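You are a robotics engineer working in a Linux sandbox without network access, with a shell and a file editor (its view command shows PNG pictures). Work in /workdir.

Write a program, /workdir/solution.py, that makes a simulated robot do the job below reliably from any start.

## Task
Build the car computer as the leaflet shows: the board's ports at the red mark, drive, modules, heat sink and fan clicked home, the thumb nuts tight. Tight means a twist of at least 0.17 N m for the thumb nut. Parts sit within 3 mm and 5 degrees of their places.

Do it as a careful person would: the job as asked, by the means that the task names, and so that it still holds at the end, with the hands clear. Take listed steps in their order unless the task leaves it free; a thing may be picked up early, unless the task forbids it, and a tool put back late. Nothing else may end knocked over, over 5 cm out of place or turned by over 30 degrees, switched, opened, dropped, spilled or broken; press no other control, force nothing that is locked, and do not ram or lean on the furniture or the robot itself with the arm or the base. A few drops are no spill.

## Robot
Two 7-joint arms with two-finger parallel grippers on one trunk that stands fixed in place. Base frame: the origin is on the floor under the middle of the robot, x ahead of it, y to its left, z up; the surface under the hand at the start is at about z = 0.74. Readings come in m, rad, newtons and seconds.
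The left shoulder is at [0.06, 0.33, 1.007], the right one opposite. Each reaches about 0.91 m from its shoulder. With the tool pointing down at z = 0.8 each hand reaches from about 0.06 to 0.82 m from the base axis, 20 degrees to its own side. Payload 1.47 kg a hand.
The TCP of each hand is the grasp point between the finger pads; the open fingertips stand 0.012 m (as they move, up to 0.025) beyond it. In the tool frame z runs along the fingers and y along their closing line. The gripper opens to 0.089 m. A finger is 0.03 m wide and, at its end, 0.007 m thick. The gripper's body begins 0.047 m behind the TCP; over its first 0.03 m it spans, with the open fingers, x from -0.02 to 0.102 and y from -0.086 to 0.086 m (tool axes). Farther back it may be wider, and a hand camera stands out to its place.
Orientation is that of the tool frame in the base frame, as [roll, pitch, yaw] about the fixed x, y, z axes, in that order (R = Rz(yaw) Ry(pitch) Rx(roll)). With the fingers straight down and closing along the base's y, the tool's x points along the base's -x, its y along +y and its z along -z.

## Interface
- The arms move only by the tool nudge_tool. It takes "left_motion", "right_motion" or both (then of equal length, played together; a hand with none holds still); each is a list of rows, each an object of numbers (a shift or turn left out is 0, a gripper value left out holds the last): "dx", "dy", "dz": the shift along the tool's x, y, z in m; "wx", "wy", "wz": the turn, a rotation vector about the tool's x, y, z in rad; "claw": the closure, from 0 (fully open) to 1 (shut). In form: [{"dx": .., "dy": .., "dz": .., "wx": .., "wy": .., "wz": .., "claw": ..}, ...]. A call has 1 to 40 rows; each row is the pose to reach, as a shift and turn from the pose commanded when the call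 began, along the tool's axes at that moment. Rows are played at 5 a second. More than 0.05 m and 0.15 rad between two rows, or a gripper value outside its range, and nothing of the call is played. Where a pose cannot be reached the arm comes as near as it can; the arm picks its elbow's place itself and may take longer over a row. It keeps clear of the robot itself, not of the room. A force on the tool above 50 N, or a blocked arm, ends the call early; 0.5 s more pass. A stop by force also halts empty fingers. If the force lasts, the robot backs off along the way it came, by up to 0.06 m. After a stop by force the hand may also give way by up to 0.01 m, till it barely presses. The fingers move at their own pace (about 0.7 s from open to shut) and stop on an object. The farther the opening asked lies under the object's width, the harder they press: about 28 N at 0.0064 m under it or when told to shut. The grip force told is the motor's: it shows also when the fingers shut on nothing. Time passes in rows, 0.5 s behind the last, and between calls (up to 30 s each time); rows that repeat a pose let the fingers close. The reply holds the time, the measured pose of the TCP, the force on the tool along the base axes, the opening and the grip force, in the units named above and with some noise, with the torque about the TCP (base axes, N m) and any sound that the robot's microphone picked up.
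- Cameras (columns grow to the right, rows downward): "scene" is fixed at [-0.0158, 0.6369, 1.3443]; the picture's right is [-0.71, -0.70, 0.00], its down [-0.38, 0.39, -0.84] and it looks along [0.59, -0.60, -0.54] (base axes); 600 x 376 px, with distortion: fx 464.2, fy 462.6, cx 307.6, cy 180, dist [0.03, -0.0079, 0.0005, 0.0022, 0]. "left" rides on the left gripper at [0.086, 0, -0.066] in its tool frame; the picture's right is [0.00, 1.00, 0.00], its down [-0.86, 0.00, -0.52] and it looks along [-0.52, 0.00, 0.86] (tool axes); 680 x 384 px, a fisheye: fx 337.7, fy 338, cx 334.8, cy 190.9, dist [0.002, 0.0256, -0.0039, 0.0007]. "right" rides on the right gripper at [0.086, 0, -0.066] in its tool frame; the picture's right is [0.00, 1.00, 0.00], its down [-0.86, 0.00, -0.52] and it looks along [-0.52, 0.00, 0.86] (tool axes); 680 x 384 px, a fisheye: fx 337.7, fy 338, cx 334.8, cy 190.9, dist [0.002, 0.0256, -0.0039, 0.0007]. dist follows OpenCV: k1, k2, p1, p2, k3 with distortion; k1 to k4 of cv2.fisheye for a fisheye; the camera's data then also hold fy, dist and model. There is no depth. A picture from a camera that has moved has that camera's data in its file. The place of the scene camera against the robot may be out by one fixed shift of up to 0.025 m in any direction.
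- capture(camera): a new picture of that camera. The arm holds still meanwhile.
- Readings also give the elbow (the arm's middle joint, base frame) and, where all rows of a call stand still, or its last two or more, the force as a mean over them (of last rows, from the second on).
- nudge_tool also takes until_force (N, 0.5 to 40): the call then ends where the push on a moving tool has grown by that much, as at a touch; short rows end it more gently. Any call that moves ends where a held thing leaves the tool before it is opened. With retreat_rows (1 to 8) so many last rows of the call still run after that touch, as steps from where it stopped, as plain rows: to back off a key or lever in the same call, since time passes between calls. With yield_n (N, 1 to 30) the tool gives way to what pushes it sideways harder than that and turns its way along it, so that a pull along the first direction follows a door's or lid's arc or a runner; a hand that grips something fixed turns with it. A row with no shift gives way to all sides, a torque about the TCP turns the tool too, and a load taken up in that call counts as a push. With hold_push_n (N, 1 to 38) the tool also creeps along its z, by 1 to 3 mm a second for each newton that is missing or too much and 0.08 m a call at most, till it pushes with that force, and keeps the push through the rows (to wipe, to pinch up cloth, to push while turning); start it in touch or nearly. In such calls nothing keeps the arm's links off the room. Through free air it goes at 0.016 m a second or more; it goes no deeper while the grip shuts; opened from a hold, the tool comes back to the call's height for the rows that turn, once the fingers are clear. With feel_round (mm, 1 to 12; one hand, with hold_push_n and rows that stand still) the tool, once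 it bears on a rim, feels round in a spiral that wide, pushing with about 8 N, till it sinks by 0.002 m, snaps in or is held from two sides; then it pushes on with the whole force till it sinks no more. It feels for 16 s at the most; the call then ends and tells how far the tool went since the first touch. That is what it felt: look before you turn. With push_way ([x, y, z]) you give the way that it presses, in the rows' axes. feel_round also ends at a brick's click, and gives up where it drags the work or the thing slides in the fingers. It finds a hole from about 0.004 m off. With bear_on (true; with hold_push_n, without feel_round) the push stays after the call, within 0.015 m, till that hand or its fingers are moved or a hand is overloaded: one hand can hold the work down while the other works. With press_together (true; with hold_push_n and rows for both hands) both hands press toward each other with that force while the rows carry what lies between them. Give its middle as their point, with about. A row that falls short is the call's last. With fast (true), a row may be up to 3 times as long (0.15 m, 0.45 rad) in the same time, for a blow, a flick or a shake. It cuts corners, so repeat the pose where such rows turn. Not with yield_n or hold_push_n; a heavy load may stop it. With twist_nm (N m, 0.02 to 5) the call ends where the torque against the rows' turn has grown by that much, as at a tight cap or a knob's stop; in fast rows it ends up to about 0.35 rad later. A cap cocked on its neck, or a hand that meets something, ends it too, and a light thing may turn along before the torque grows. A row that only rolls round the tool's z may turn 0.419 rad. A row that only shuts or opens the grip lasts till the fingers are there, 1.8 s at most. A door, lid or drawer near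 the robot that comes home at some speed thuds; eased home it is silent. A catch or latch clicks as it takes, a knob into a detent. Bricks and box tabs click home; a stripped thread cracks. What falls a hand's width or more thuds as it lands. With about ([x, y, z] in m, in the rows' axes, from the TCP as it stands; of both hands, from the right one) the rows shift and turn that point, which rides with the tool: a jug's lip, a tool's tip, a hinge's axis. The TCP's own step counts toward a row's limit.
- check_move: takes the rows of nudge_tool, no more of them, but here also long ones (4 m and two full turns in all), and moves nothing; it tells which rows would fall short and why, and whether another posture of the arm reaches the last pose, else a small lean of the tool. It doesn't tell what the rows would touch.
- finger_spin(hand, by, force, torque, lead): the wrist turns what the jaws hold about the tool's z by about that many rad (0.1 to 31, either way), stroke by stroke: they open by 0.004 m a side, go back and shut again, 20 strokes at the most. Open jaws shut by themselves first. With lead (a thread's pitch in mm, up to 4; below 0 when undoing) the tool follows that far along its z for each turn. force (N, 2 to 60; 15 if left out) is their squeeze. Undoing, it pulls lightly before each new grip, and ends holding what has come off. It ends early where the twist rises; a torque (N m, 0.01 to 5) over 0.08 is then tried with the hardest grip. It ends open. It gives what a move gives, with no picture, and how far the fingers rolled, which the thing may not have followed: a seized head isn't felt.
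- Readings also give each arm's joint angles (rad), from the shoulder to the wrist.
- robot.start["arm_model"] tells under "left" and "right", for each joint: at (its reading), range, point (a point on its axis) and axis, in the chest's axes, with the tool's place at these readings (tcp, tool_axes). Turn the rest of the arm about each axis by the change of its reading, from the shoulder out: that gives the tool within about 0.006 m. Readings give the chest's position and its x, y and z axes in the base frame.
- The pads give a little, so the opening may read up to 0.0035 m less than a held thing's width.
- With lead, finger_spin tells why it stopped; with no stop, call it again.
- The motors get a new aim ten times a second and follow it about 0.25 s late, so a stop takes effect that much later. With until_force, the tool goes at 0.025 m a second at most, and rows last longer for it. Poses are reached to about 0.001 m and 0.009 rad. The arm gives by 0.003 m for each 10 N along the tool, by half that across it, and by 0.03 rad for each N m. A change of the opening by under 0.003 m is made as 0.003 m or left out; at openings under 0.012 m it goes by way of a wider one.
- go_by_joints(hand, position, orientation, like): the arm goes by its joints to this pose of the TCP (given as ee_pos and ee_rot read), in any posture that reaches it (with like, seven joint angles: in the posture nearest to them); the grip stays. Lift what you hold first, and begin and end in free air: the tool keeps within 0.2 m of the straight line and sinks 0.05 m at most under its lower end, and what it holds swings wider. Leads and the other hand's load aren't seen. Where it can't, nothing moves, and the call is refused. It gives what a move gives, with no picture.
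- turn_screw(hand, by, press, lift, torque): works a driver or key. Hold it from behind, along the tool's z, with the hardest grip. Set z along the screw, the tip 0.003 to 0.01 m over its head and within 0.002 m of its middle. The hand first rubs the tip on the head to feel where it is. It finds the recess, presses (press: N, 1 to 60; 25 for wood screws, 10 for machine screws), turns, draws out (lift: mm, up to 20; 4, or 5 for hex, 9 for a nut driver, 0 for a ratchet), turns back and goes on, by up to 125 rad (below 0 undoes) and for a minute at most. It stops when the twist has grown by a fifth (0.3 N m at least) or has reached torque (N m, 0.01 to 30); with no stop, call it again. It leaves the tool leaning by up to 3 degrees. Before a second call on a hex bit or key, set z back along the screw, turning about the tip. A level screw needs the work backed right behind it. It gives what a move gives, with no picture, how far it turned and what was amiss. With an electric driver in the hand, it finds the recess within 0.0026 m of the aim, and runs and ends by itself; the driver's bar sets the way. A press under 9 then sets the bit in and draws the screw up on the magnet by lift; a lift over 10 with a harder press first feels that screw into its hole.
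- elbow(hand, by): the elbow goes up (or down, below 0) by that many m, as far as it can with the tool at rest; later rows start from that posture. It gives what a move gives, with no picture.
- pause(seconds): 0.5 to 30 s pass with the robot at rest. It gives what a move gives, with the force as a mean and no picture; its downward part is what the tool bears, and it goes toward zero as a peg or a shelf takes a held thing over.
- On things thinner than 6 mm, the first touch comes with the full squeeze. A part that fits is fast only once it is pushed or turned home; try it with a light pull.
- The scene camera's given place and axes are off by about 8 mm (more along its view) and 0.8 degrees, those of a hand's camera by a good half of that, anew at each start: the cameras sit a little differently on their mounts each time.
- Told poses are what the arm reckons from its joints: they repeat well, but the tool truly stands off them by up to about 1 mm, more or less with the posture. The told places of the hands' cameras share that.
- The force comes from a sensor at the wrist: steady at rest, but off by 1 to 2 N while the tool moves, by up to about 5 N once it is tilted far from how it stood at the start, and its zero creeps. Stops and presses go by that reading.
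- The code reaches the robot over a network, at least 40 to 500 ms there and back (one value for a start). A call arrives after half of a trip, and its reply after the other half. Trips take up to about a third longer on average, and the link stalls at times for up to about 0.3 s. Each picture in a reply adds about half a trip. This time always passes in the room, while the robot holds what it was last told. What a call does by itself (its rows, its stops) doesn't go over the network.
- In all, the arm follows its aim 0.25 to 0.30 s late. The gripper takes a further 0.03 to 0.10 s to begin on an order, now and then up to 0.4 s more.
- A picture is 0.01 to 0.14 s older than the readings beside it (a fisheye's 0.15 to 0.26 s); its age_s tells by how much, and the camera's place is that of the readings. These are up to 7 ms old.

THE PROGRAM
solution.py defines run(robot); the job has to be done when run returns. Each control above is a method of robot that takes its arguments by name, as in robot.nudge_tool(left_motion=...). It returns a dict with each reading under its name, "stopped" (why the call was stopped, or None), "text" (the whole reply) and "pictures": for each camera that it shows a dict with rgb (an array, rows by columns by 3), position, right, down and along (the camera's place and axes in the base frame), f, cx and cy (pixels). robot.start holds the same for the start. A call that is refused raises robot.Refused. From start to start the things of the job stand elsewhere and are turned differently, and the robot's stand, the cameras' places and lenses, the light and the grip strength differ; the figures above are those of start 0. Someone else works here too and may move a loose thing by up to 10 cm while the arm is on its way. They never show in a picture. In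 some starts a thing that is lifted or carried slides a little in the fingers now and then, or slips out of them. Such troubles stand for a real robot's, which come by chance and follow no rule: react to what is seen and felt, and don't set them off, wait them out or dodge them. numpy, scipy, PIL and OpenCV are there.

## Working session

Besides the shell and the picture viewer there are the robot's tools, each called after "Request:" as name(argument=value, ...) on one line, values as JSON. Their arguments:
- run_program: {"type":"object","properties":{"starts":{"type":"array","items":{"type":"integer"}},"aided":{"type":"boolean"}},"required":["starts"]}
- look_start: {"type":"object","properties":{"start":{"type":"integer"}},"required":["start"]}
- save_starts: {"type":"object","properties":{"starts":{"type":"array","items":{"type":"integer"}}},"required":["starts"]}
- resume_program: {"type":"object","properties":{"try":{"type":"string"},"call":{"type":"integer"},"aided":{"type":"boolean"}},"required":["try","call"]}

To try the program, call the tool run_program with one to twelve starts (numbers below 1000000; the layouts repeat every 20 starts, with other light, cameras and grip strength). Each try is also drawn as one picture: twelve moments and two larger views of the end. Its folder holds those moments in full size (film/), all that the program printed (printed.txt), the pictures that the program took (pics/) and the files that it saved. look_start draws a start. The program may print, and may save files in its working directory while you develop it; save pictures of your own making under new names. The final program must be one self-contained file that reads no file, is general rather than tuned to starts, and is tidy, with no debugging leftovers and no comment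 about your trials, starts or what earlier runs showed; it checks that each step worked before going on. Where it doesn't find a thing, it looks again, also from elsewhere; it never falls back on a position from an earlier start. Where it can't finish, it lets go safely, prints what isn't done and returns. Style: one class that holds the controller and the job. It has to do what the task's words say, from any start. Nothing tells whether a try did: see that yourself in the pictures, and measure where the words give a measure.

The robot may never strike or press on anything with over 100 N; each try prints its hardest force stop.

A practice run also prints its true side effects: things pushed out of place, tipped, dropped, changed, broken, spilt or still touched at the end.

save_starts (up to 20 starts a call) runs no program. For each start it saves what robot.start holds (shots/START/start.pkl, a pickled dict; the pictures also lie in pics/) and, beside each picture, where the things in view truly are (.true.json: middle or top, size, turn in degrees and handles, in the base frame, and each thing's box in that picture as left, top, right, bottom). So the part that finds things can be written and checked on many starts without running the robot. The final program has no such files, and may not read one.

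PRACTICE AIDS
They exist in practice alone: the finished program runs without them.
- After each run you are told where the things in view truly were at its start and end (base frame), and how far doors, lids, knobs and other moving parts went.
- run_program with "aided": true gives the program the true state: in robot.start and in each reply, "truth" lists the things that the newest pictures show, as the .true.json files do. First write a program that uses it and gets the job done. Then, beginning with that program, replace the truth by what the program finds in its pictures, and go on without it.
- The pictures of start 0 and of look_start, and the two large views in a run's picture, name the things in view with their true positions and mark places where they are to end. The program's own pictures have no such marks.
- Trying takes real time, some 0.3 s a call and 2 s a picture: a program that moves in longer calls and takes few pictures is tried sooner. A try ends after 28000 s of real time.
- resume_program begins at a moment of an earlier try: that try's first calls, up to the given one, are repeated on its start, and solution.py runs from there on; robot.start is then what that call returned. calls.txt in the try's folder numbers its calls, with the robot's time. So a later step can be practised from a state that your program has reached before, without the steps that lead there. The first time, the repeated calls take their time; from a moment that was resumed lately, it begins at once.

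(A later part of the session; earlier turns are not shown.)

Request:
run_program(starts=[60,62,64,68,71,72,77,78,65,69,73,75], aided=true)

```text
start 60: the program ran to its end; ended at 2512 s after 1271 calls; force stops 0; side effects: none; picture: runs/019_start60/film.png
truly, at the start (base frame, m): computer chassis middle [0.633, 0.064, 0.784], turned 172.0 degrees; main board middle [0.662, 0.382, 0.766], turned 155.0 degrees; clear cover middle [0.658, -0.142, 0.768], turned 108.0 degrees; red spacer middle [0.53, -0.097, 0.769], turned -90.0 degrees; red spacer middle [0.535, -0.171, 0.769], turned -103.0 degrees; red spacer middle [0.53, -0.201, 0.769], turned -90.0 degrees; red spacer middle [0.399, -0.31, 0.761], turned -142.0 degrees; disk drive middle [0.525, 0.433, 0.753], turned 118.0 degrees; heat sink middle [0.494, 0.34, 0.757], turned -92.0 degrees; cooling fan middle [0.49, 0.26, 0.754], turned -92.0 degrees; memory module middle [0.641, 0.269, 0.763], turned -92.0 degrees; power module middle [0.564, 0.267, 0.764], turned -92.0 degrees; thumb nut middle [0.472, -0.097, 0.755], turned -90.0 degrees; thumb nut middle [0.472, -0.149, 0.755], turned -90.0 degrees; thumb nut middle [0.45, -0.211, 0.755], turned -146.0 degrees; thumb nut middle [0.517, -0.309, 0.747], turned -94.0 degrees
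truly, at the end (base frame, m): computer chassis middle [0.63, 0.065, 0.784], turned 172.0 degrees; main board middle [0.63, 0.066, 0.778], turned 171.0 degrees; clear cover middle [0.63, 0.065, 0.824], turned 172.0 degrees; red spacer middle [0.693, 0.102, 0.792], turned -78.0 degrees; red spacer middle [0.679, 0.012, 0.792], turned -98.0 degrees; red spacer middle [0.581, 0.119, 0.792], turned -40.0 degrees; red spacer middle [0.568, 0.028, 0.792], turned -161.0 degrees; disk drive middle [0.63, 0.065, 0.754], turned 172.0 degrees; heat sink middle [0.647, 0.06, 0.782], turned -9.0 degrees; cooling fan middle [0.647, 0.06, 0.794], turned -9.0 degrees; memory module middle [0.592, 0.093, 0.783], turned -17.0 degrees; power module middle [0.641, 0.109, 0.787], turned -8.0 degrees; thumb nut middle [0.472, -0.097, 0.755], turned -90.0 degrees; thumb nut middle [0.472, -0.149, 0.755], turned -90.0 degrees; thumb nut middle [0.45, -0.211, 0.755], turned -146.0 degrees; thumb nut middle [0.517, -0.309, 0.747], turned -94.0 degrees
Giving up, as skip. Not done: cover, nut, nut, nut, nut, putting the chassis back

start 62: the program ran to its end; ended at 808 s after 404 calls; force stops 0; side effects: none; picture: runs/019_start62/film.png
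truly, at the start (base frame, m): computer chassis middle [0.451, 0.075, 0.784], turned 99.0 degrees; main board middle [0.61, 0.385, 0.762], turned 109.0 degrees; clear cover middle [0.536, -0.114, 0.765], turned -170.0 degrees; red spacer middle [0.43, -0.097, 0.769], turned -90.0 degrees; red spacer middle [0.43, -0.149, 0.769], turned -90.0 degrees; red spacer middle [0.43, -0.201, 0.769], turned -90.0 degrees; red spacer middle [0.509, -0.231, 0.769], turned -52.0 degrees; disk drive middle [0.43, 0.452, 0.753], turned -112.0 degrees; heat sink middle [0.455, 0.321, 0.757], turned -104.0 degrees; cooling fan middle [0.415, 0.243, 0.754], turned -87.0 degrees; memory module middle [0.564, 0.266, 0.763], turned -87.0 degrees; power module middle [0.487, 0.257, 0.764], turned -87.0 degrees; thumb nut middle [0.372, -0.097, 0.755], turned -90.0 degrees; thumb nut middle [0.346, -0.144, 0.755], turned 17.0 degrees; thumb nut middle [0.372, -0.201, 0.755], turned -90.0 degrees; thumb nut middle [0.299, -0.212, 0.747], turned -32.0 degrees
truly, at the end (base frame, m): computer chassis middle [0.451, 0.075, 0.784], turned 99.0 degrees; main board middle [0.46, 0.082, 0.803], turned 100.0 degrees; clear cover middle [0.536, -0.114, 0.765], turned -170.0 degrees; red spacer middle [0.43, -0.097, 0.769], turned -90.0 degrees; red spacer middle [0.43, -0.149, 0.769], turned -90.0 degrees; red spacer middle [0.43, -0.201, 0.769], turned -90.0 degrees; red spacer middle [0.509, -0.231, 0.769], turned -52.0 degrees; disk drive middle [0.45, 0.078, 0.757], turned 99.0 degrees; heat sink middle [0.455, 0.321, 0.757], turned -104.0 degrees; cooling fan middle [0.415, 0.243, 0.754], turned -87.0 degrees; memory module middle [0.564, 0.266, 0.763], turned -87.0 degrees; power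 module middle [0.487, 0.257, 0.764], turned -87.0 degrees; thumb nut middle [0.372, -0.097, 0.755], turned -90.0 degrees; thumb nut middle [0.346, -0.144, 0.755], turned 17.0 degrees; thumb nut middle [0.372, -0.201, 0.755], turned -90.0 degrees; thumb nut middle [0.299, -0.212, 0.747], turned -32.0 degrees
Giving up, as skip. Not done: board, power, memory, sink, fan, spacer, spacer, spacer, spacer, cover, nut, nut, nut, nut, putting the chassis back

start 64: the program ran to its end; ended at 3018 s after 1335 calls; force stops 0; side effects: none; picture: runs/019_start64/film.png
truly, at the start (base frame, m): computer chassis middle [0.586, 0.026, 0.784], turned -89.0 degrees; main board middle [0.711, 0.372, 0.767], turned -176.0 degrees; clear cover middle [0.724, -0.16, 0.765], turned 91.0 degrees; red spacer middle [0.631, -0.137, 0.769], turned -175.0 degrees; red spacer middle [0.577, -0.093, 0.746], turned -174.0 degrees; red spacer middle [0.579, -0.209, 0.769], turned 105.0 degrees; red spacer middle [0.556, -0.363, 0.761], turned 54.0 degrees; disk drive middle [0.551, 0.399, 0.753], turned -49.0 degrees; heat sink middle [0.572, 0.291, 0.757], turned 5.0 degrees; cooling fan middle [0.545, 0.195, 0.754], turned -90.0 degrees; memory module middle [0.695, 0.21, 0.763], turned -90.0 degrees; power module middle [0.638, 0.215, 0.764], turned -89.0 degrees; thumb nut middle [0.526, -0.128, 0.755], turned 138.0 degrees; thumb nut middle [0.522, -0.199, 0.755], turned -90.0 degrees; thumb nut middle [0.456, -0.27, 0.747], turned 154.0 degrees; thumb nut middle [0.614, -0.349, 0.747], turned -125.0 degrees
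truly, at the end (base frame, m): computer chassis middle [0.585, 0.027, 0.784], turned -89.0 degrees; main board middle [0.585, 0.028, 0.778], turned -89.0 degrees; clear cover middle [0.698, -0.027, 0.767], turned 85.0 degrees; red spacer middle [0.539, 0.083, 0.792], turned -157.0 degrees; red spacer middle [0.631, -0.028, 0.792], turned -76.0 degrees; red spacer middle [0.631, 0.083, 0.792], turned 131.0 degrees; red spacer middle [0.54, -0.029, 0.792], turned 133.0 degrees; heat sink middle [0.587, 0.046, 0.782], turned -90.0 degrees; cooling fan middle [0.587, 0.046, 0.794], turned -90.0 degrees; memory module middle [0.585, -0.006, 0.793], turned -87.0 degrees; power module middle [0.6, 0.123, 0.765], turned 91.0 degrees; thumb nut middle [0.526, -0.128, 0.755], turned 138.0 degrees; thumb nut middle [0.522, -0.199, 0.755], turned -90.0 degrees; thumb nut middle [0.456, -0.27, 0.747], turned 154.0 degrees; spacer board middle [0.62, -0.225, 0.748], turned -90.0 degrees; computer leaflet middle [0.909, 0.057, 0.873], turned -93.0 degrees

start 68: the program ran to its end; ended at 2506 s after 1235 calls; force stops 0; side effects: none; picture: runs/019_start68/film.png
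truly, at the start (base frame, m): computer chassis middle [0.642, 0.078, 0.784], turned -96.0 degrees; main board middle [0.643, 0.439, 0.766], turned -179.0 degrees; clear cover middle [0.635, -0.175, 0.768], turned -90.0 degrees; red spacer middle [0.53, -0.097, 0.769], turned -90.0 degrees; red spacer middle [0.571, -0.075, 0.769], turned -85.0 degrees; red spacer middle [0.491, -0.029, 0.761], turned -90.0 degrees; red spacer middle [0.615, -0.308, 0.761], turned 112.0 degrees; disk drive middle [0.486, 0.419, 0.753], turned -87.0 degrees; heat sink middle [0.491, 0.321, 0.757], turned -87.0 degrees; cooling fan middle [0.495, 0.241, 0.754], turned -87.0 degrees; memory module middle [0.644, 0.264, 0.763], turned -87.0 degrees; power module middle [0.567, 0.255, 0.764], turned -87.0 degrees; thumb nut middle [0.48, -0.071, 0.755], turned 127.0 degrees; thumb nut middle [0.477, -0.166, 0.755], turned -104.0 degrees; thumb nut middle [0.418, -0.197, 0.747], turned -82.0 degrees; thumb nut middle [0.384, -0.302, 0.747], turned -126.0 degrees
truly, at the end (base frame, m): computer chassis middle [0.641, 0.078, 0.784], turned -97.0 degrees; main board middle [0.64, 0.078, 0.778], turned -97.0 degrees; clear cover middle [0.641, 0.078, 0.824], turned -96.0 degrees; red spacer middle [0.602, 0.139, 0.792], turned -73.0 degrees; red spacer middle [0.693, 0.129, 0.792], turned -65.0 degrees; red spacer middle [0.68, 0.017, 0.792], turned 146.0 degrees; heat sink middle [0.645, 0.096, 0.782], turned -97.0 degrees; cooling fan middle [0.645, 0.096, 0.794], turned 83.0 degrees; memory module middle [0.635, 0.042, 0.792], turned -97.0 degrees; power module middle [0.597, 0.088, 0.787], turned -96.0 degrees; thumb nut middle [0.48, -0.071, 0.755], turned 127.0 degrees; thumb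 nut middle [0.477, -0.166, 0.755], turned -104.0 degrees; thumb nut middle [0.418, -0.197, 0.747], turned -82.0 degrees; thumb nut middle [0.384, -0.302, 0.747], turned -126.0 degrees; large parts board middle [0.565, 0.336, 0.748], turned -87.0 degrees; spacer board middle [0.57, -0.175, 0.748], turned -90.0 degrees
Giving up, as skip. Not done: cover, nut, nut, nut, nut, putting the chassis back

start 71: the program ran to its end; ended at 2659 s after 1371 calls; force stops 0; side effects: none; picture: runs/019_start71/film.png
truly, at the start (base frame, m): computer chassis middle [0.535, 0.065, 0.784], turned 110.0 degrees; main board middle [0.573, 0.374, 0.767], turned -91.0 degrees; clear cover middle [0.532, -0.144, 0.768], turned -167.0 degrees; red spacer middle [0.431, -0.098, 0.769], turned -90.0 degrees; red spacer middle [0.431, -0.15, 0.769], turned -90.0 degrees; red spacer middle [0.418, -0.181, 0.769], turned -143.0 degrees; red spacer middle [0.309, -0.231, 0.761], turned 74.0 degrees; disk drive middle [0.446, 0.442, 0.753], turned -111.0 degrees; heat sink middle [0.395, 0.325, 0.757], turned -90.0 degrees; cooling fan middle [0.395, 0.245, 0.754], turned -90.0 degrees; memory module middle [0.545, 0.26, 0.763], turned -90.0 degrees; power module middle [0.468, 0.255, 0.764], turned -90.0 degrees; thumb nut middle [0.372, -0.077, 0.755], turned 157.0 degrees; thumb nut middle [0.373, -0.15, 0.755], turned -90.0 degrees; thumb nut middle [0.422, -0.227, 0.755], turned 148.0 degrees; thumb nut middle [0.292, -0.288, 0.747], turned -43.0 degrees
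truly, at the end (base frame, m): computer chassis middle [0.534, 0.065, 0.784], turned 110.0 degrees; main board middle [0.533, 0.065, 0.778], turned 110.0 degrees; clear cover middle [0.535, 0.064, 0.824], turned -70.0 degrees; red spacer middle [0.597, 0.028, 0.792], turned -107.0 degrees; red spacer middle [0.51, -0.003, 0.792], turned -112.0 degrees; red spacer middle [0.559, 0.133, 0.792], turned -73.0 degrees; red spacer middle [0.309, -0.232, 0.761], turned 78.0 degrees; disk drive middle [0.532, 0.303, 0.753], turned 180.0 degrees; heat sink middle [0.537, 0.048, 0.782], turned -70.0 degrees; cooling fan middle [0.537, 0.048, 0.794], turned -70.0 degrees; memory module middle [0.521, 0.099, 0.786], turned -70.0 degrees; power module middle [0.577, 0.076, 0.787], turned -70.0 degrees; thumb nut middle [0.597, 0.028, 0.83], turned -133.0 degrees; thumb nut middle [0.51, -0.003, 0.83], turned 13.0 degrees; thumb nut middle [0.559, 0.133, 0.83], turned -173.0 degrees; thumb nut middle [0.472, 0.102, 0.83], turned 64.0 degrees
The computer is built.

start 72: the program ran to its end; ended at 3001 s after 1467 calls; force stops 0; side effects: none; picture: runs/019_start72/film.png
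truly, at the start (base frame, m): computer chassis middle [0.43, 0.026, 0.784], turned -9.0 degrees; main board middle [0.551, 0.358, 0.766], turned -66.0 degrees; clear cover middle [0.566, -0.222, 0.768], turned -88.0 degrees; red spacer middle [0.47, -0.154, 0.769], turned -163.0 degrees; red spacer middle [0.443, -0.187, 0.769], turned -92.0 degrees; red spacer middle [0.441, -0.239, 0.769], turned -92.0 degrees; red spacer middle [0.548, -0.316, 0.769], turned -13.0 degrees; disk drive middle [0.395, 0.373, 0.753], turned -90.0 degrees; heat sink middle [0.395, 0.275, 0.757], turned -90.0 degrees; cooling fan middle [0.395, 0.195, 0.754], turned -90.0 degrees; memory module middle [0.545, 0.21, 0.763], turned -90.0 degrees; power module middle [0.451, 0.225, 0.764], turned 92.0 degrees; thumb nut middle [0.387, -0.133, 0.755], turned -92.0 degrees; thumb nut middle [0.385, -0.185, 0.755], turned -92.0 degrees; thumb nut middle [0.366, -0.244, 0.755], turned -66.0 degrees; thumb nut middle [0.31, -0.329, 0.747], turned 68.0 degrees
truly, at the end (base frame, m): computer chassis middle [0.428, 0.028, 0.784], turned -9.0 degrees; main board middle [0.427, 0.028, 0.778], turned -9.0 degrees; clear cover middle [0.566, -0.222, 0.768], turned -88.0 degrees; red spacer middle [0.366, -0.009, 0.792], turned -145.0 degrees; red spacer middle [0.38, 0.083, 0.792], turned -63.0 degrees; red spacer middle [0.476, -0.026, 0.792], turned -65.0 degrees; red spacer middle [0.32, -0.07, 0.761], turned 122.0 degrees; heat sink middle [0.41, 0.034, 0.782], turned 171.0 degrees; cooling fan middle [0.41, 0.034, 0.796], turned -99.0 degrees; memory module middle [0.485, 0.053, 0.786], turned -172.0 degrees; power module middle [0.416, -0.014, 0.787], turned 172.0 degrees; thumb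 nut middle [0.387, -0.133, 0.755], turned -92.0 degrees; thumb nut middle [0.385, -0.185, 0.755], turned -92.0 degrees; thumb nut middle [0.366, -0.244, 0.755], turned -66.0 degrees; thumb nut middle [0.31, -0.329, 0.747], turned 68.0 degrees; spacer board middle [0.482, -0.215, 0.748], turned -92.0 degrees

start 77: the program ran to its end; ended at 2004 s after 1013 calls; force stops 0; side effects: none; picture: runs/019_start77/film.png
truly, at the start (base frame, m): computer chassis middle [0.589, 0.075, 0.784], turned 177.0 degrees; main board middle [0.749, 0.415, 0.764], turned 156.0 degrees; clear cover middle [0.685, -0.175, 0.768], turned -90.0 degrees; red spacer middle [0.585, -0.07, 0.769], turned 180.0 degrees; red spacer middle [0.646, -0.07, 0.769], turned -112.0 degrees; red spacer middle [0.58, -0.201, 0.769], turned -90.0 degrees; red spacer middle [0.501, -0.235, 0.769], turned 12.0 degrees; disk drive middle [0.604, 0.428, 0.753], turned -83.0 degrees; heat sink middle [0.609, 0.339, 0.757], turned 83.0 degrees; cooling fan middle [0.544, 0.264, 0.754], turned -95.0 degrees; memory module middle [0.695, 0.266, 0.763], turned -95.0 degrees; power module middle [0.618, 0.268, 0.764], turned -95.0 degrees; thumb nut middle [0.522, -0.097, 0.755], turned -90.0 degrees; thumb nut middle [0.498, -0.144, 0.755], turned -89.0 degrees; thumb nut middle [0.522, -0.201, 0.755], turned -90.0 degrees; thumb nut middle [0.44, -0.228, 0.747], turned -111.0 degrees
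truly, at the end (base frame, m): computer chassis middle [0.587, 0.077, 0.784], turned 177.0 degrees; main board middle [0.587, 0.077, 0.778], turned 177.0 degrees; clear cover middle [0.598, 0.061, 0.839], turned -177.0 degrees; red spacer middle [0.646, 0.12, 0.792], turned 170.0 degrees; red spacer middle [0.642, 0.028, 0.792], turned -105.0 degrees; heat sink middle [0.605, 0.074, 0.782], turned -3.0 degrees; cooling fan middle [0.605, 0.074, 0.794], turned -3.0 degrees; power module middle [0.594, 0.121, 0.787], turned -3.0 degrees; thumb nut middle [0.522, -0.097, 0.755], turned -90.0 degrees; thumb nut middle [0.498, -0.144, 0.755], turned -89.0 degrees; thumb nut middle [0.522, -0.201, 0.755], turned -90.0 degrees; thumb nut middle [0.44, -0.228, 0.747], turned -111.0 degrees
Giving up, as skip. Not done: cover, nut, nut, nut, nut, putting the chassis back

start 78: the program ran to its end; ended at 1832 s after 1107 calls; force stops 0; side effects: none; picture: runs/019_start78/film.png
truly, at the start (base frame, m): computer chassis middle [0.6, 0.082, 0.784], turned -83.0 degrees; main board middle [0.615, 0.447, 0.764], turned -8.0 degrees; clear cover middle [0.594, -0.126, 0.767], turned -7.0 degrees; red spacer middle [0.483, -0.071, 0.769], turned -173.0 degrees; red spacer middle [0.463, -0.108, 0.769], turned -148.0 degrees; red spacer middle [0.487, -0.162, 0.769], turned 66.0 degrees; red spacer middle [0.371, -0.258, 0.761], turned 11.0 degrees; disk drive middle [0.464, 0.427, 0.753], turned -178.0 degrees; heat sink middle [0.442, 0.333, 0.757], turned -89.0 degrees; cooling fan middle [0.443, 0.253, 0.754], turned -89.0 degrees; memory module middle [0.593, 0.27, 0.763], turned -89.0 degrees; power module middle [0.516, 0.264, 0.764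], turned -89.0 degrees; thumb nut middle [0.422, -0.097, 0.755], turned -90.0 degrees; thumb nut middle [0.422, -0.149, 0.755], turned -90.0 degrees; thumb nut middle [0.493, -0.24, 0.755], turned 28.0 degrees; thumb nut middle [0.355, -0.305, 0.747], turned -115.0 degrees
truly, at the end (base frame, m): computer chassis middle [0.597, 0.083, 0.784], turned -83.0 degrees; main board middle [0.596, 0.084, 0.778], turned -83.0 degrees; clear cover middle [0.596, 0.083, 0.824], turned 97.0 degrees; red spacer middle [0.545, 0.134, 0.792], turned -159.0 degrees; red spacer middle [0.637, 0.144, 0.792], turned -115.0 degrees; red spacer middle [0.558, 0.023, 0.792], turned 65.0 degrees; red spacer middle [0.65, 0.033, 0.792], turned -42.0 degrees; disk drive middle [0.597, 0.083, 0.754], turned -83.0 degrees; heat sink middle [0.597, 0.102, 0.782], turned -83.0 degrees; cooling fan middle [0.597, 0.102, 0.794], turned 7.0 degrees; memory module middle [0.6, 0.048, 0.786], turned 96.0 degrees; power module middle [0.552, 0.084, 0.787], turned -83.0 degrees; thumb nut middle [0.422, -0.097, 0.755], turned -90.0 degrees; thumb nut middle [0.422, -0.149, 0.755], turned -90.0 degrees; thumb nut middle [0.493, -0.24, 0.755], turned 28.0 degrees; thumb nut middle [0.355, -0.305, 0.747], turned -115.0 degrees
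Giving up, as skip. Not done: cover, nut, nut, nut, nut, putting the chassis back

start 65: the program ran to its end; ended at 2588 s after 1503 calls; force stops 1, the hardest at 50 N; side effects: none; picture: runs/019_start65/film.png
truly, at the start (base frame, m): computer chassis middle [0.532, 0.073, 0.784], turned 78.0 degrees; main board middle [0.633, 0.391, 0.766], turned -94.0 degrees; clear cover middle [0.662, -0.154, 0.768], turned 85.0 degrees; red spacer middle [0.516, -0.076, 0.769], turned 127.0 degrees; red spacer middle [0.568, -0.155, 0.769], turned 28.0 degrees; red spacer middle [0.53, -0.201, 0.769], turned -90.0 degrees; red spacer middle [0.554, -0.238, 0.769], turned -165.0 degrees; disk drive middle [0.501, 0.437, 0.753], turned -94.0 degrees; heat sink middle [0.494, 0.34, 0.757], turned -94.0 degrees; cooling fan middle [0.489, 0.26, 0.754], turned -94.0 degrees; memory module middle [0.64, 0.265, 0.763], turned -94.0 degrees; power module middle [0.563, 0.265, 0.764], turned -94.0 degrees; thumb nut middle [0.445, -0.068, 0.755], turned 118.0 degrees; thumb nut middle [0.472, -0.149, 0.755], turned -90.0 degrees; thumb nut middle [0.386, -0.225, 0.747], turned 64.0 degrees; thumb nut middle [0.408, -0.307, 0.747], turned -62.0 degrees
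truly, at the end (base frame, m): computer chassis middle [0.53, 0.073, 0.784], turned 78.0 degrees; main board middle [0.53, 0.074, 0.778], turned 78.0 degrees; clear cover middle [0.53, 0.073, 0.824], turned 79.0 degrees; red spacer middle [0.587, 0.118, 0.792], turned -61.0 degrees; heat sink middle [0.523, 0.204, 0.755], turned -84.0 degrees; cooling fan middle [0.488, 0.259, 0.754], turned -93.0 degrees; memory module middle [0.64, 0.265, 0.763], turned 86.0 degrees; thumb nut middle [0.445, -0.068, 0.755], turned 118.0 degrees; thumb nut middle [0.472, -0.149, 0.755], turned -90.0 degrees; thumb nut middle [0.386, -0.225, 0.747], turned 64.0 degrees; thumb nut middle [0.408, -0.307, 0.747], turned -62.0 degrees; large parts board middle [0.57, 0.345, 0.748], turned -94.0 degrees; spacer board middle [0.57, -0.175, 0.748], turned -90.0 degrees
Giving up, as skip. Not done: cover, nut, nut, nut, nut, putting the chassis back

start 69: the program ran to its end; ended at 2777 s after 1464 calls; force stops 0; side effects: none; picture: runs/019_start69/film.png
truly, at the start (base frame, m): computer chassis middle [0.634, -0.033, 0.784], turned -84.0 degrees; main board middle [0.74, 0.276, 0.766], turned -76.0 degrees; clear cover middle [0.697, -0.243, 0.768], turned -121.0 degrees; red spacer middle [0.586, -0.176, 0.769], turned -126.0 degrees; red spacer middle [0.577, -0.229, 0.769], turned 132.0 degrees; red spacer middle [0.584, -0.3, 0.769], turned -92.0 degrees; red spacer middle [0.579, -0.413, 0.746], turned 178.0 degrees; disk drive middle [0.561, 0.332, 0.753], turned -93.0 degrees; heat sink middle [0.556, 0.234, 0.757], turned -93.0 degrees; cooling fan middle [0.552, 0.154, 0.754], turned -93.0 degrees; memory module middle [0.702, 0.161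, 0.763], turned -93.0 degrees; power module middle [0.625, 0.16, 0.764], turned -93.0 degrees; thumb nut middle [0.51, -0.175, 0.755], turned -173.0 degrees; thumb nut middle [0.505, -0.278, 0.755], turned -2.0 degrees; thumb nut middle [0.437, -0.289, 0.747], turned -49.0 degrees; thumb nut middle [0.457, -0.359, 0.747], turned -149.0 degrees
truly, at the end (base frame, m): computer chassis middle [0.614, -0.023, 0.784], turned -83.0 degrees; main board middle [0.613, -0.022, 0.778], turned -83.0 degrees; clear cover middle [0.615, -0.023, 0.824], turned 96.0 degrees; red spacer middle [0.562, 0.027, 0.792], turned -123.0 degrees; red spacer middle [0.653, 0.038, 0.792], turned 164.0 degrees; red spacer middle [0.575, -0.084, 0.792], turned -76.0 degrees; red spacer middle [0.666, -0.073, 0.792], turned 167.0 degrees; heat sink middle [0.614, -0.004, 0.782], turned -83.0 degrees; cooling fan middle [0.614, -0.004, 0.794], turned 7.0 degrees; memory module middle [0.617, -0.058, 0.793], turned -82.0 degrees; power module middle [0.569, -0.022, 0.787], turned -83.0 degrees; thumb nut middle [0.562, 0.027, 0.83], turned -85.0 degrees; thumb nut middle [0.653, 0.038, 0.83], turned 98.0 degrees; thumb nut middle [0.575, -0.084, 0.83], turned 50.0 degrees; thumb nut middle [0.666, -0.074, 0.824], turned -32.0 degrees; spacer board middle [0.625, -0.275, 0.748], turned -92.0 degrees
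The computer is built.

start 73: the program ran to its end; ended at 2804 s after 1452 calls; force stops 0; side effects: none; picture: runs/019_start73/film.png
truly, at the start (base frame, m): computer chassis middle [0.505, 0.039, 0.784], turned -168.0 degrees; main board middle [0.592, 0.355, 0.766], turned -35.0 degrees; clear cover middle [0.622, -0.218, 0.768], turned -86.0 degrees; red spacer middle [0.575, -0.121, 0.769], turned 166.0 degrees; red spacer middle [0.526, -0.206, 0.769], turned 77.0 degrees; red spacer middle [0.514, -0.237, 0.769], turned 54.0 degrees; red spacer middle [0.456, -0.28, 0.769], turned -138.0 degrees; disk drive middle [0.443, 0.38, 0.753], turned -91.0 degrees; heat sink middle [0.44, 0.282, 0.757], turned -91.0 degrees; cooling fan middle [0.467, 0.203, 0.754], turned -160.0 degrees; memory module middle [0.589, 0.214, 0.763], turned -91.0 degrees; power module middle [0.512, 0.21, 0.764], turned -91.0 degrees; thumb nut middle [0.401, -0.117, 0.755], turned 38.0 degrees; thumb nut middle [0.376, -0.187, 0.752], turned 90.0 degrees; thumb nut middle [0.344, -0.237, 0.747], turned 66.0 degrees; thumb nut middle [0.333, -0.356, 0.747], turned -42.0 degrees
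truly, at the end (base frame, m): computer chassis middle [0.503, 0.041, 0.784], turned -168.0 degrees; main board middle [0.504, 0.04, 0.778], turned -168.0 degrees; clear cover middle [0.522, 0.031, 0.817], turned -156.0 degrees; red spacer middle [0.548, 0.098, 0.792], turned -164.0 degrees; red spacer middle [0.567, 0.007, 0.792], turned 63.0 degrees; heat sink middle [0.426, 0.127, 0.754], turned 58.0 degrees; cooling fan middle [0.604, 0.07, 0.751], turned 104.0 degrees; power module middle [0.5, 0.084, 0.787], turned 12.0 degrees; thumb nut middle [0.401, -0.117, 0.755], turned 38.0 degrees; thumb nut middle [0.376, -0.187, 0.752], turned 90.0 degrees; thumb nut middle [0.344, -0.237, 0.747], turned 66.0 degrees; thumb nut middle [0.333, -0.356, 0.747], turned -42.0 degrees; spacer board middle [0.52, -0.225, 0.748], turned -90.0 degrees; large parts board middle [0.515, 0.291, 0.748], turned -91.0 degrees
Giving up, as skip. Not done: cover, nut, nut, nut, nut, putting the chassis back

start 75: the program ran to its end; ended at 17 s after 20 calls; force stops 0; side effects: none; picture: runs/019_start75/film.png
truly, at the start (base frame, m): computer chassis middle [0.475, -0.038, 0.784], turned -161.0 degrees; main board middle [0.63, 0.288, 0.764], turned -1.0 degrees; clear cover middle [0.585, -0.275, 0.768], turned -90.0 degrees; red spacer middle [0.48, -0.197, 0.769], turned -90.0 degrees; red spacer middle [0.541, -0.173, 0.769], turned -146.0 degrees; red spacer middle [0.495, -0.252, 0.769], turned 18.0 degrees; red spacer middle [0.574, -0.406, 0.761], turned -39.0 degrees; disk drive middle [0.48, 0.316, 0.753], turned 7.0 degrees; heat sink middle [0.439, 0.232, 0.757], turned -89.0 degrees; cooling fan middle [0.457, 0.155, 0.754],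 turned 171.0 degrees; memory module middle [0.591, 0.171, 0.763], turned -89.0 degrees; power module middle [0.536, 0.206, 0.753], turned 118.0 degrees; thumb nut middle [0.414, -0.173, 0.755], turned -2.0 degrees; thumb nut middle [0.381, -0.22, 0.749], turned -2.0 degrees; thumb nut middle [0.343, -0.31, 0.747], turned 128.0 degrees; thumb nut middle [0.395, -0.356, 0.755], turned 52.0 degrees
truly, at the end (base frame, m): computer chassis middle [0.475, -0.038, 0.784], turned -161.0 degrees; main board middle [0.63, 0.288, 0.764], turned -1.0 degrees; clear cover middle [0.585, -0.275, 0.768], turned -90.0 degrees; red spacer middle [0.48, -0.197, 0.769], turned -90.0 degrees; red spacer middle [0.541, -0.173, 0.769], turned -146.0 degrees; red spacer middle [0.495, -0.252, 0.769], turned 18.0 degrees; red spacer middle [0.574, -0.406, 0.761], turned -39.0 degrees; disk drive middle [0.48, 0.316, 0.753], turned 7.0 degrees; heat sink middle [0.439, 0.232, 0.757], turned -89.0 degrees; cooling fan middle [0.457, 0.155, 0.754], turned 171.0 degrees; memory module middle [0.591, 0.171, 0.763], turned -89.0 degrees; power module middle [0.536, 0.206, 0.753], turned 118.0 degrees; thumb nut middle [0.414, -0.173, 0.755], turned -2.0 degrees; thumb nut middle [0.381, -0.22, 0.749], turned -2.0 degrees; thumb nut middle [0.343, -0.31, 0.747], turned 128.0 degrees; thumb nut middle [0.395, -0.356, 0.755], turned 52.0 degrees
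Giving up, as skip. Not done: drive, board, power, memory, sink, fan, spacer, spacer, spacer, spacer, cover, nut, nut, nut, nut, putting the chassis back
```

```bash
cd /workdir; ls runs | tail -20; wc -l src/*.py
```

```text
014_start53
014_start54
014_start55
014_start56
014_start59
016_start45
017_start53
018_start53
019_start60
019_start62
019_start64
019_start65
019_start68
019_start69
019_start71
019_start72
019_start73
019_start75
019_start77
019_start78
  210 src/a_head.py
  118 src/b_shapes.py
   35 src/c2_hand.py
   40 src/c_parts.py
  124 src/d_sight.py
  103 src/e2_grips.py
  289 src/e_find.py
  188 src/f1_move.py
  182 src/f2_see.py
  107 src/f3_plan.py
  285 src/f4_job.py
    4 src/g_run.py
 1685 total
```

```bash
cd /workdir; cat src/f1_move.py
```

```text
# ---------------------------------------------------------------- the robot and its job

ROW_KEYS = ("dx", "dy", "dz", "wx", "wy", "wz")
PARKING = dict(left=shift(0.30, 0.47, 1.03) @ fingers_down(1.6), right=shift(0.30, -0.33, 1.03) @ fingers_down(-1.6))
HOVER = 0.045
OVER_POSTS = TABLE + 0.1
HEIGHTS = TABLE + np.array([0.13, 0.16, 0.20, 0.25, 0.32])
STEEP = (1.05, 1.25)
# How much wider than a thing the jaws open and how far they keep from others, from roomy to tight.
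ROOM = ((0.014, 0.005), (0.008, 0.0025), (0.005, 0.001))
# How many there are of each part, and the score at which the pictures are taken to show one.
STOCK = dict(board=(1, 0.4), drive=(1, 0.45), fan=(1, 0.45), sink=(1, 0.42), cover=(1, 0.35), spacer=(4, 0.5),
             nut=(4, 0.42), memory=(1, 0.3), power=(1, 0.3))
# Where on their mat the modules' holders are.
HOLDERS = dict(memory=[shift(0.075, -0.075, 0.008) @ spin(z=np.pi / 2)], power=[shift(-0.002, -0.08, 0.008) @ spin(z=np.pi / 2)])
# The leaflet's steps: the part, what it goes onto, its seat on that, and how far over the seat it begins to enter.
STEPS = ([("drive", "chassis", (0, 0, 9.5), 6.2), ("board", "chassis", (0, 0, 29), 58.5),
          ("power", "board", (-5, -44, 2), 6.8), ("memory", "board", (36, 0, 2), 6.8),
          ("sink", "board", (-18, 3, 4), 2.7), ("fan", "board", (-18, 3, 19), 3)]
         + [("spacer", "chassis", (x, y, 31), 56.7) for x, y in POSTS] + [("cover", "chassis", (0, 0, 73), 14.7)]
         + [("nut", "chassis", (x, y, 77), 10.7) for x, y in POSTS])
CLICKING = ("drive", "power", "memory", "sink", "fan")
NUT_TORQUE = 0.22


class Builder:
    """Drives the two arms, keeps track of where everything is, and builds the computer.

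    A step that fails raises RuntimeError; the part is then looked for again and the step is repeated.
    """

    def __init__(self, robot):
        self.robot, self.state, self.clicked = robot, robot.start, False
        chest = np.array(robot.start["chest position"])
        self.arms = {hand: make_arm(robot.start["arm_model"][hand], chest) for hand in HANDS}
        self.eyes = {hand: SimpleNamespace(mount=MOUNT, wood=[]) for hand in HANDS}
        self.offsets = {hand: np.zeros(3) for hand in HANDS}
        self.things, self.mats, self.tried, self.drawn = [], [], [], np.zeros(3)
        self.variety = itertools.cycle((0, 0, 0.7, -0.5, 0.35))
        self.room = self.add("room", shift(0.2, -0.5, TABLE))
        self.chassis = self.add("chassis", shift(0.55, 0, TABLE))

    # ------------------------------------------------------------ where things are

    def add(self, kind, place):
        """Note a thing. Its holder is None, a hand or the thing that it is built onto; at is its pose on that."""
        thing = SimpleNamespace(identity=object(), kind=kind, shape=SHAPES[kind], holder=None, at=place)
        self.things.append(thing)
        return thing

    def place_of(self, thing):
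        if thing is None:
            return np.eye(4)
        return self.tool(thing) if thing in HANDS else self.place_of(thing.holder) @ thing.at

    def middle_of(self, thing):
        return carry(self.place_of(thing), thing.shape.middle)

    def put(self, thing, place, holder):
        thing.holder, thing.at = holder, invert(self.place_of(holder)) @ place

    def obstacles(self, *apart):
        return [(thing.shape, self.place_of(thing)) for thing in self.things
                if thing.holder not in HANDS and thing not in apart]

    def held(self, hand):
        return next((thing for thing in self.things if thing.holder == hand), None)

    def loose(self, kinds=STOCK):
        return [thing for thing in self.things if thing.kind in kinds and thing.holder is None]

    def mounted(self):
        return [thing for thing in self.things if thing.holder not in (None, *HANDS)]

    # ------------------------------------------------------------ moving

    def call(self, control, **arguments):
        """Use one of the robot's controls, and tell why it stopped, if it did."""
        try:
            self.state = getattr(self.robot, control)(**arguments)
        except self.robot.Refused as refusal:
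            raise RuntimeError(f"{control} was refused: {refusal}") from refusal
        heard = self.state["text"].partition("heard:")[2].partition("\n")[0]
        if "snap" in heard or "pop" in heard:
            self.clicked = heard.rfind("snap") > heard.rfind("pop")
        return self.state["stopped"]

    def tool(self, hand):
        turn = Rotation.from_euler("xyz", self.state[hand + "_ee_rot"]).as_matrix()
        return pose(self.state[hand + "_ee_pos"] + self.offsets[hand], turn)

    def joints(self, hand):
        return np.array(self.state[hand + "_joint angles"])

    def opening(self, hand):
        return self.state[hand + "_gripper_width"]

    def play(self, hand, rows, **options):
        stopped = self.call("nudge_tool", **{hand + "_motion": rows}, **options)
        load = self.held(hand)
        if load and self.opening(hand) < load.grip.width / 2:
            raise RuntimeError(f"the {load.kind} has slipped out of the fingers")
        return stopped

    def move(self, hand, goal, step=0.03, **options):
        """Move along a straight line, in rows of about that length."""
        way = twist(invert(self.tool(hand)) @ goal)
        count = int(np.clip(np.ceil(max(np.linalg.norm(way[:3]) / step, np.linalg.norm(way[3:]) / 0.12)), 1, 40))
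        rows = [dict(zip(ROW_KEYS, (way * (k + 1) / count).tolist())) for k in range(count)]
        return self.play(hand, rows, **options)

    def approach(self, hand, goal):
        """Move close to things, and stop at a touch."""
        if self.move(hand, goal, 0.01, until_force=6) and np.linalg.norm((goal - self.tool(hand))[:3, 3]) > 0.003:
            raise RuntimeError("the hand has met something on its way")

    def settle(self, hand, goal):
        """Correct the pose a few times, since the joints move in small steps."""
        for _ in range(5):
            miss = np.abs(twist(invert(self.tool(hand)) @ goal))
            there = miss[:2].max() < 0.0003 and miss[2] < 0.0008 and miss[3:].max() < 0.004
            if there or self.move(hand, goal, until_force=6):
                break

    def touch_down(self, hand, depth):
        """Go down gently till the load bears, by that depth at the most."""
        self.move(hand, shift(z=-depth) @ self.tool(hand), 0.003, until_force=3.5, yield_n=2)

    def push(self, hand, force, radius=0.0):
        """Push down with a force, giving way to the sides, either on the spot or while going round a circle."""
        axes = self.tool(hand)[:3, :3]
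        angles = np.linspace(0, 2 * np.pi, 8 + int(radius / 0.00014))
        circle = np.c_[np.cos(angles), np.sin(angles), 0 * angles] * radius @ axes
        rows = [dict(zip(ROW_KEYS, point.tolist())) for point in circle] + [{}]
        self.play(hand, rows, hold_push_n=force, yield_n=4 if radius else 1, push_way=(-UP @ axes).tolist())

    def jaws(self, hand, opening):
        self.play(hand, [dict(claw=float(np.clip(1 - opening / FULL_OPENING, 0, 1)))])

    def is_clear(self, hand, joints, margin, obstacles):
        """Whether gripper, load and arm keep their distance in this posture."""
        arm, load = self.arms[hand], self.held(hand)
        wall = min(self.room.at[1, 3] + 0.012, rightmost(arm, self.joints(hand)) - 0.004)
        tool = forward(arm, joints)[0]
        bodies = [(hull_shape(round(self.opening(hand), 3)), tool)] + ([(load.shape, tool @ load.at)] if load else [])
        return rightmost(arm, joints) > wall and gap(bodies, obstacles, margin) >= margin

    def rise(self, hand, height):
        if self.tool(hand)[2, 3] < height - 0.002:
            stopped = self.move(hand, raised(self.arms[hand], self.tool(hand), height))
            if stopped:
                raise RuntimeError(stopped)

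    def travel(self, hand, goal):
        """Go to a pose in free air: up, across by the joints, and down, no higher than the things in between demand."""
        if goal is not PARKING[hand]:
            self.park(HANDS[hand == "left"])
        self.rise(hand, HEIGHTS[0])
        arm, start, obstacles = self.arms[hand], self.tool(hand), self.obstacles()
        for height in HEIGHTS:
            over = raised(arm, goal, height)
            first = posture(arm, raised(arm, start, height)) if height > max(start[2, 3], HEIGHTS[0]) + 0.002 else self.joints(hand)
            last = posture(arm, over)
            if first is None or last is None:
                continue
            count = 4 + int(np.abs(last - first) @ [30, 30, 20, 20, 10, 10, 4])
            if all(self.is_clear(hand, joints, 0.014, obstacles) for joints in np.linspace(first, last, count)):
                break
        else:
            raise RuntimeError("there is no free way for the arm")
        self.rise(hand, height)
        for joints in legs(arm, self.joints(hand), last):
            tool = over if np.allclose(joints, last) else forward(arm, joints)[0]
            stopped = self.call("go_by_joints", hand=hand, position=(tool[:3, 3] - self.offsets[hand]).tolist(),
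                                orientation=Rotation.from_matrix(tool[:3, :3]).as_euler("xyz").tolist(), like=joints.tolist())
            if stopped:
                raise RuntimeError(stopped)
        if over[2, 3] > goal[2, 3] + 0.002:
            self.approach(hand, goal)

    def is_parked(self, hand):
        return np.linalg.norm((self.tool(hand) - PARKING[hand])[:3, 3]) < 0.03

    def park(self, hand):
        if not self.is_parked(hand):
            self.travel(hand, PARKING[hand])
```

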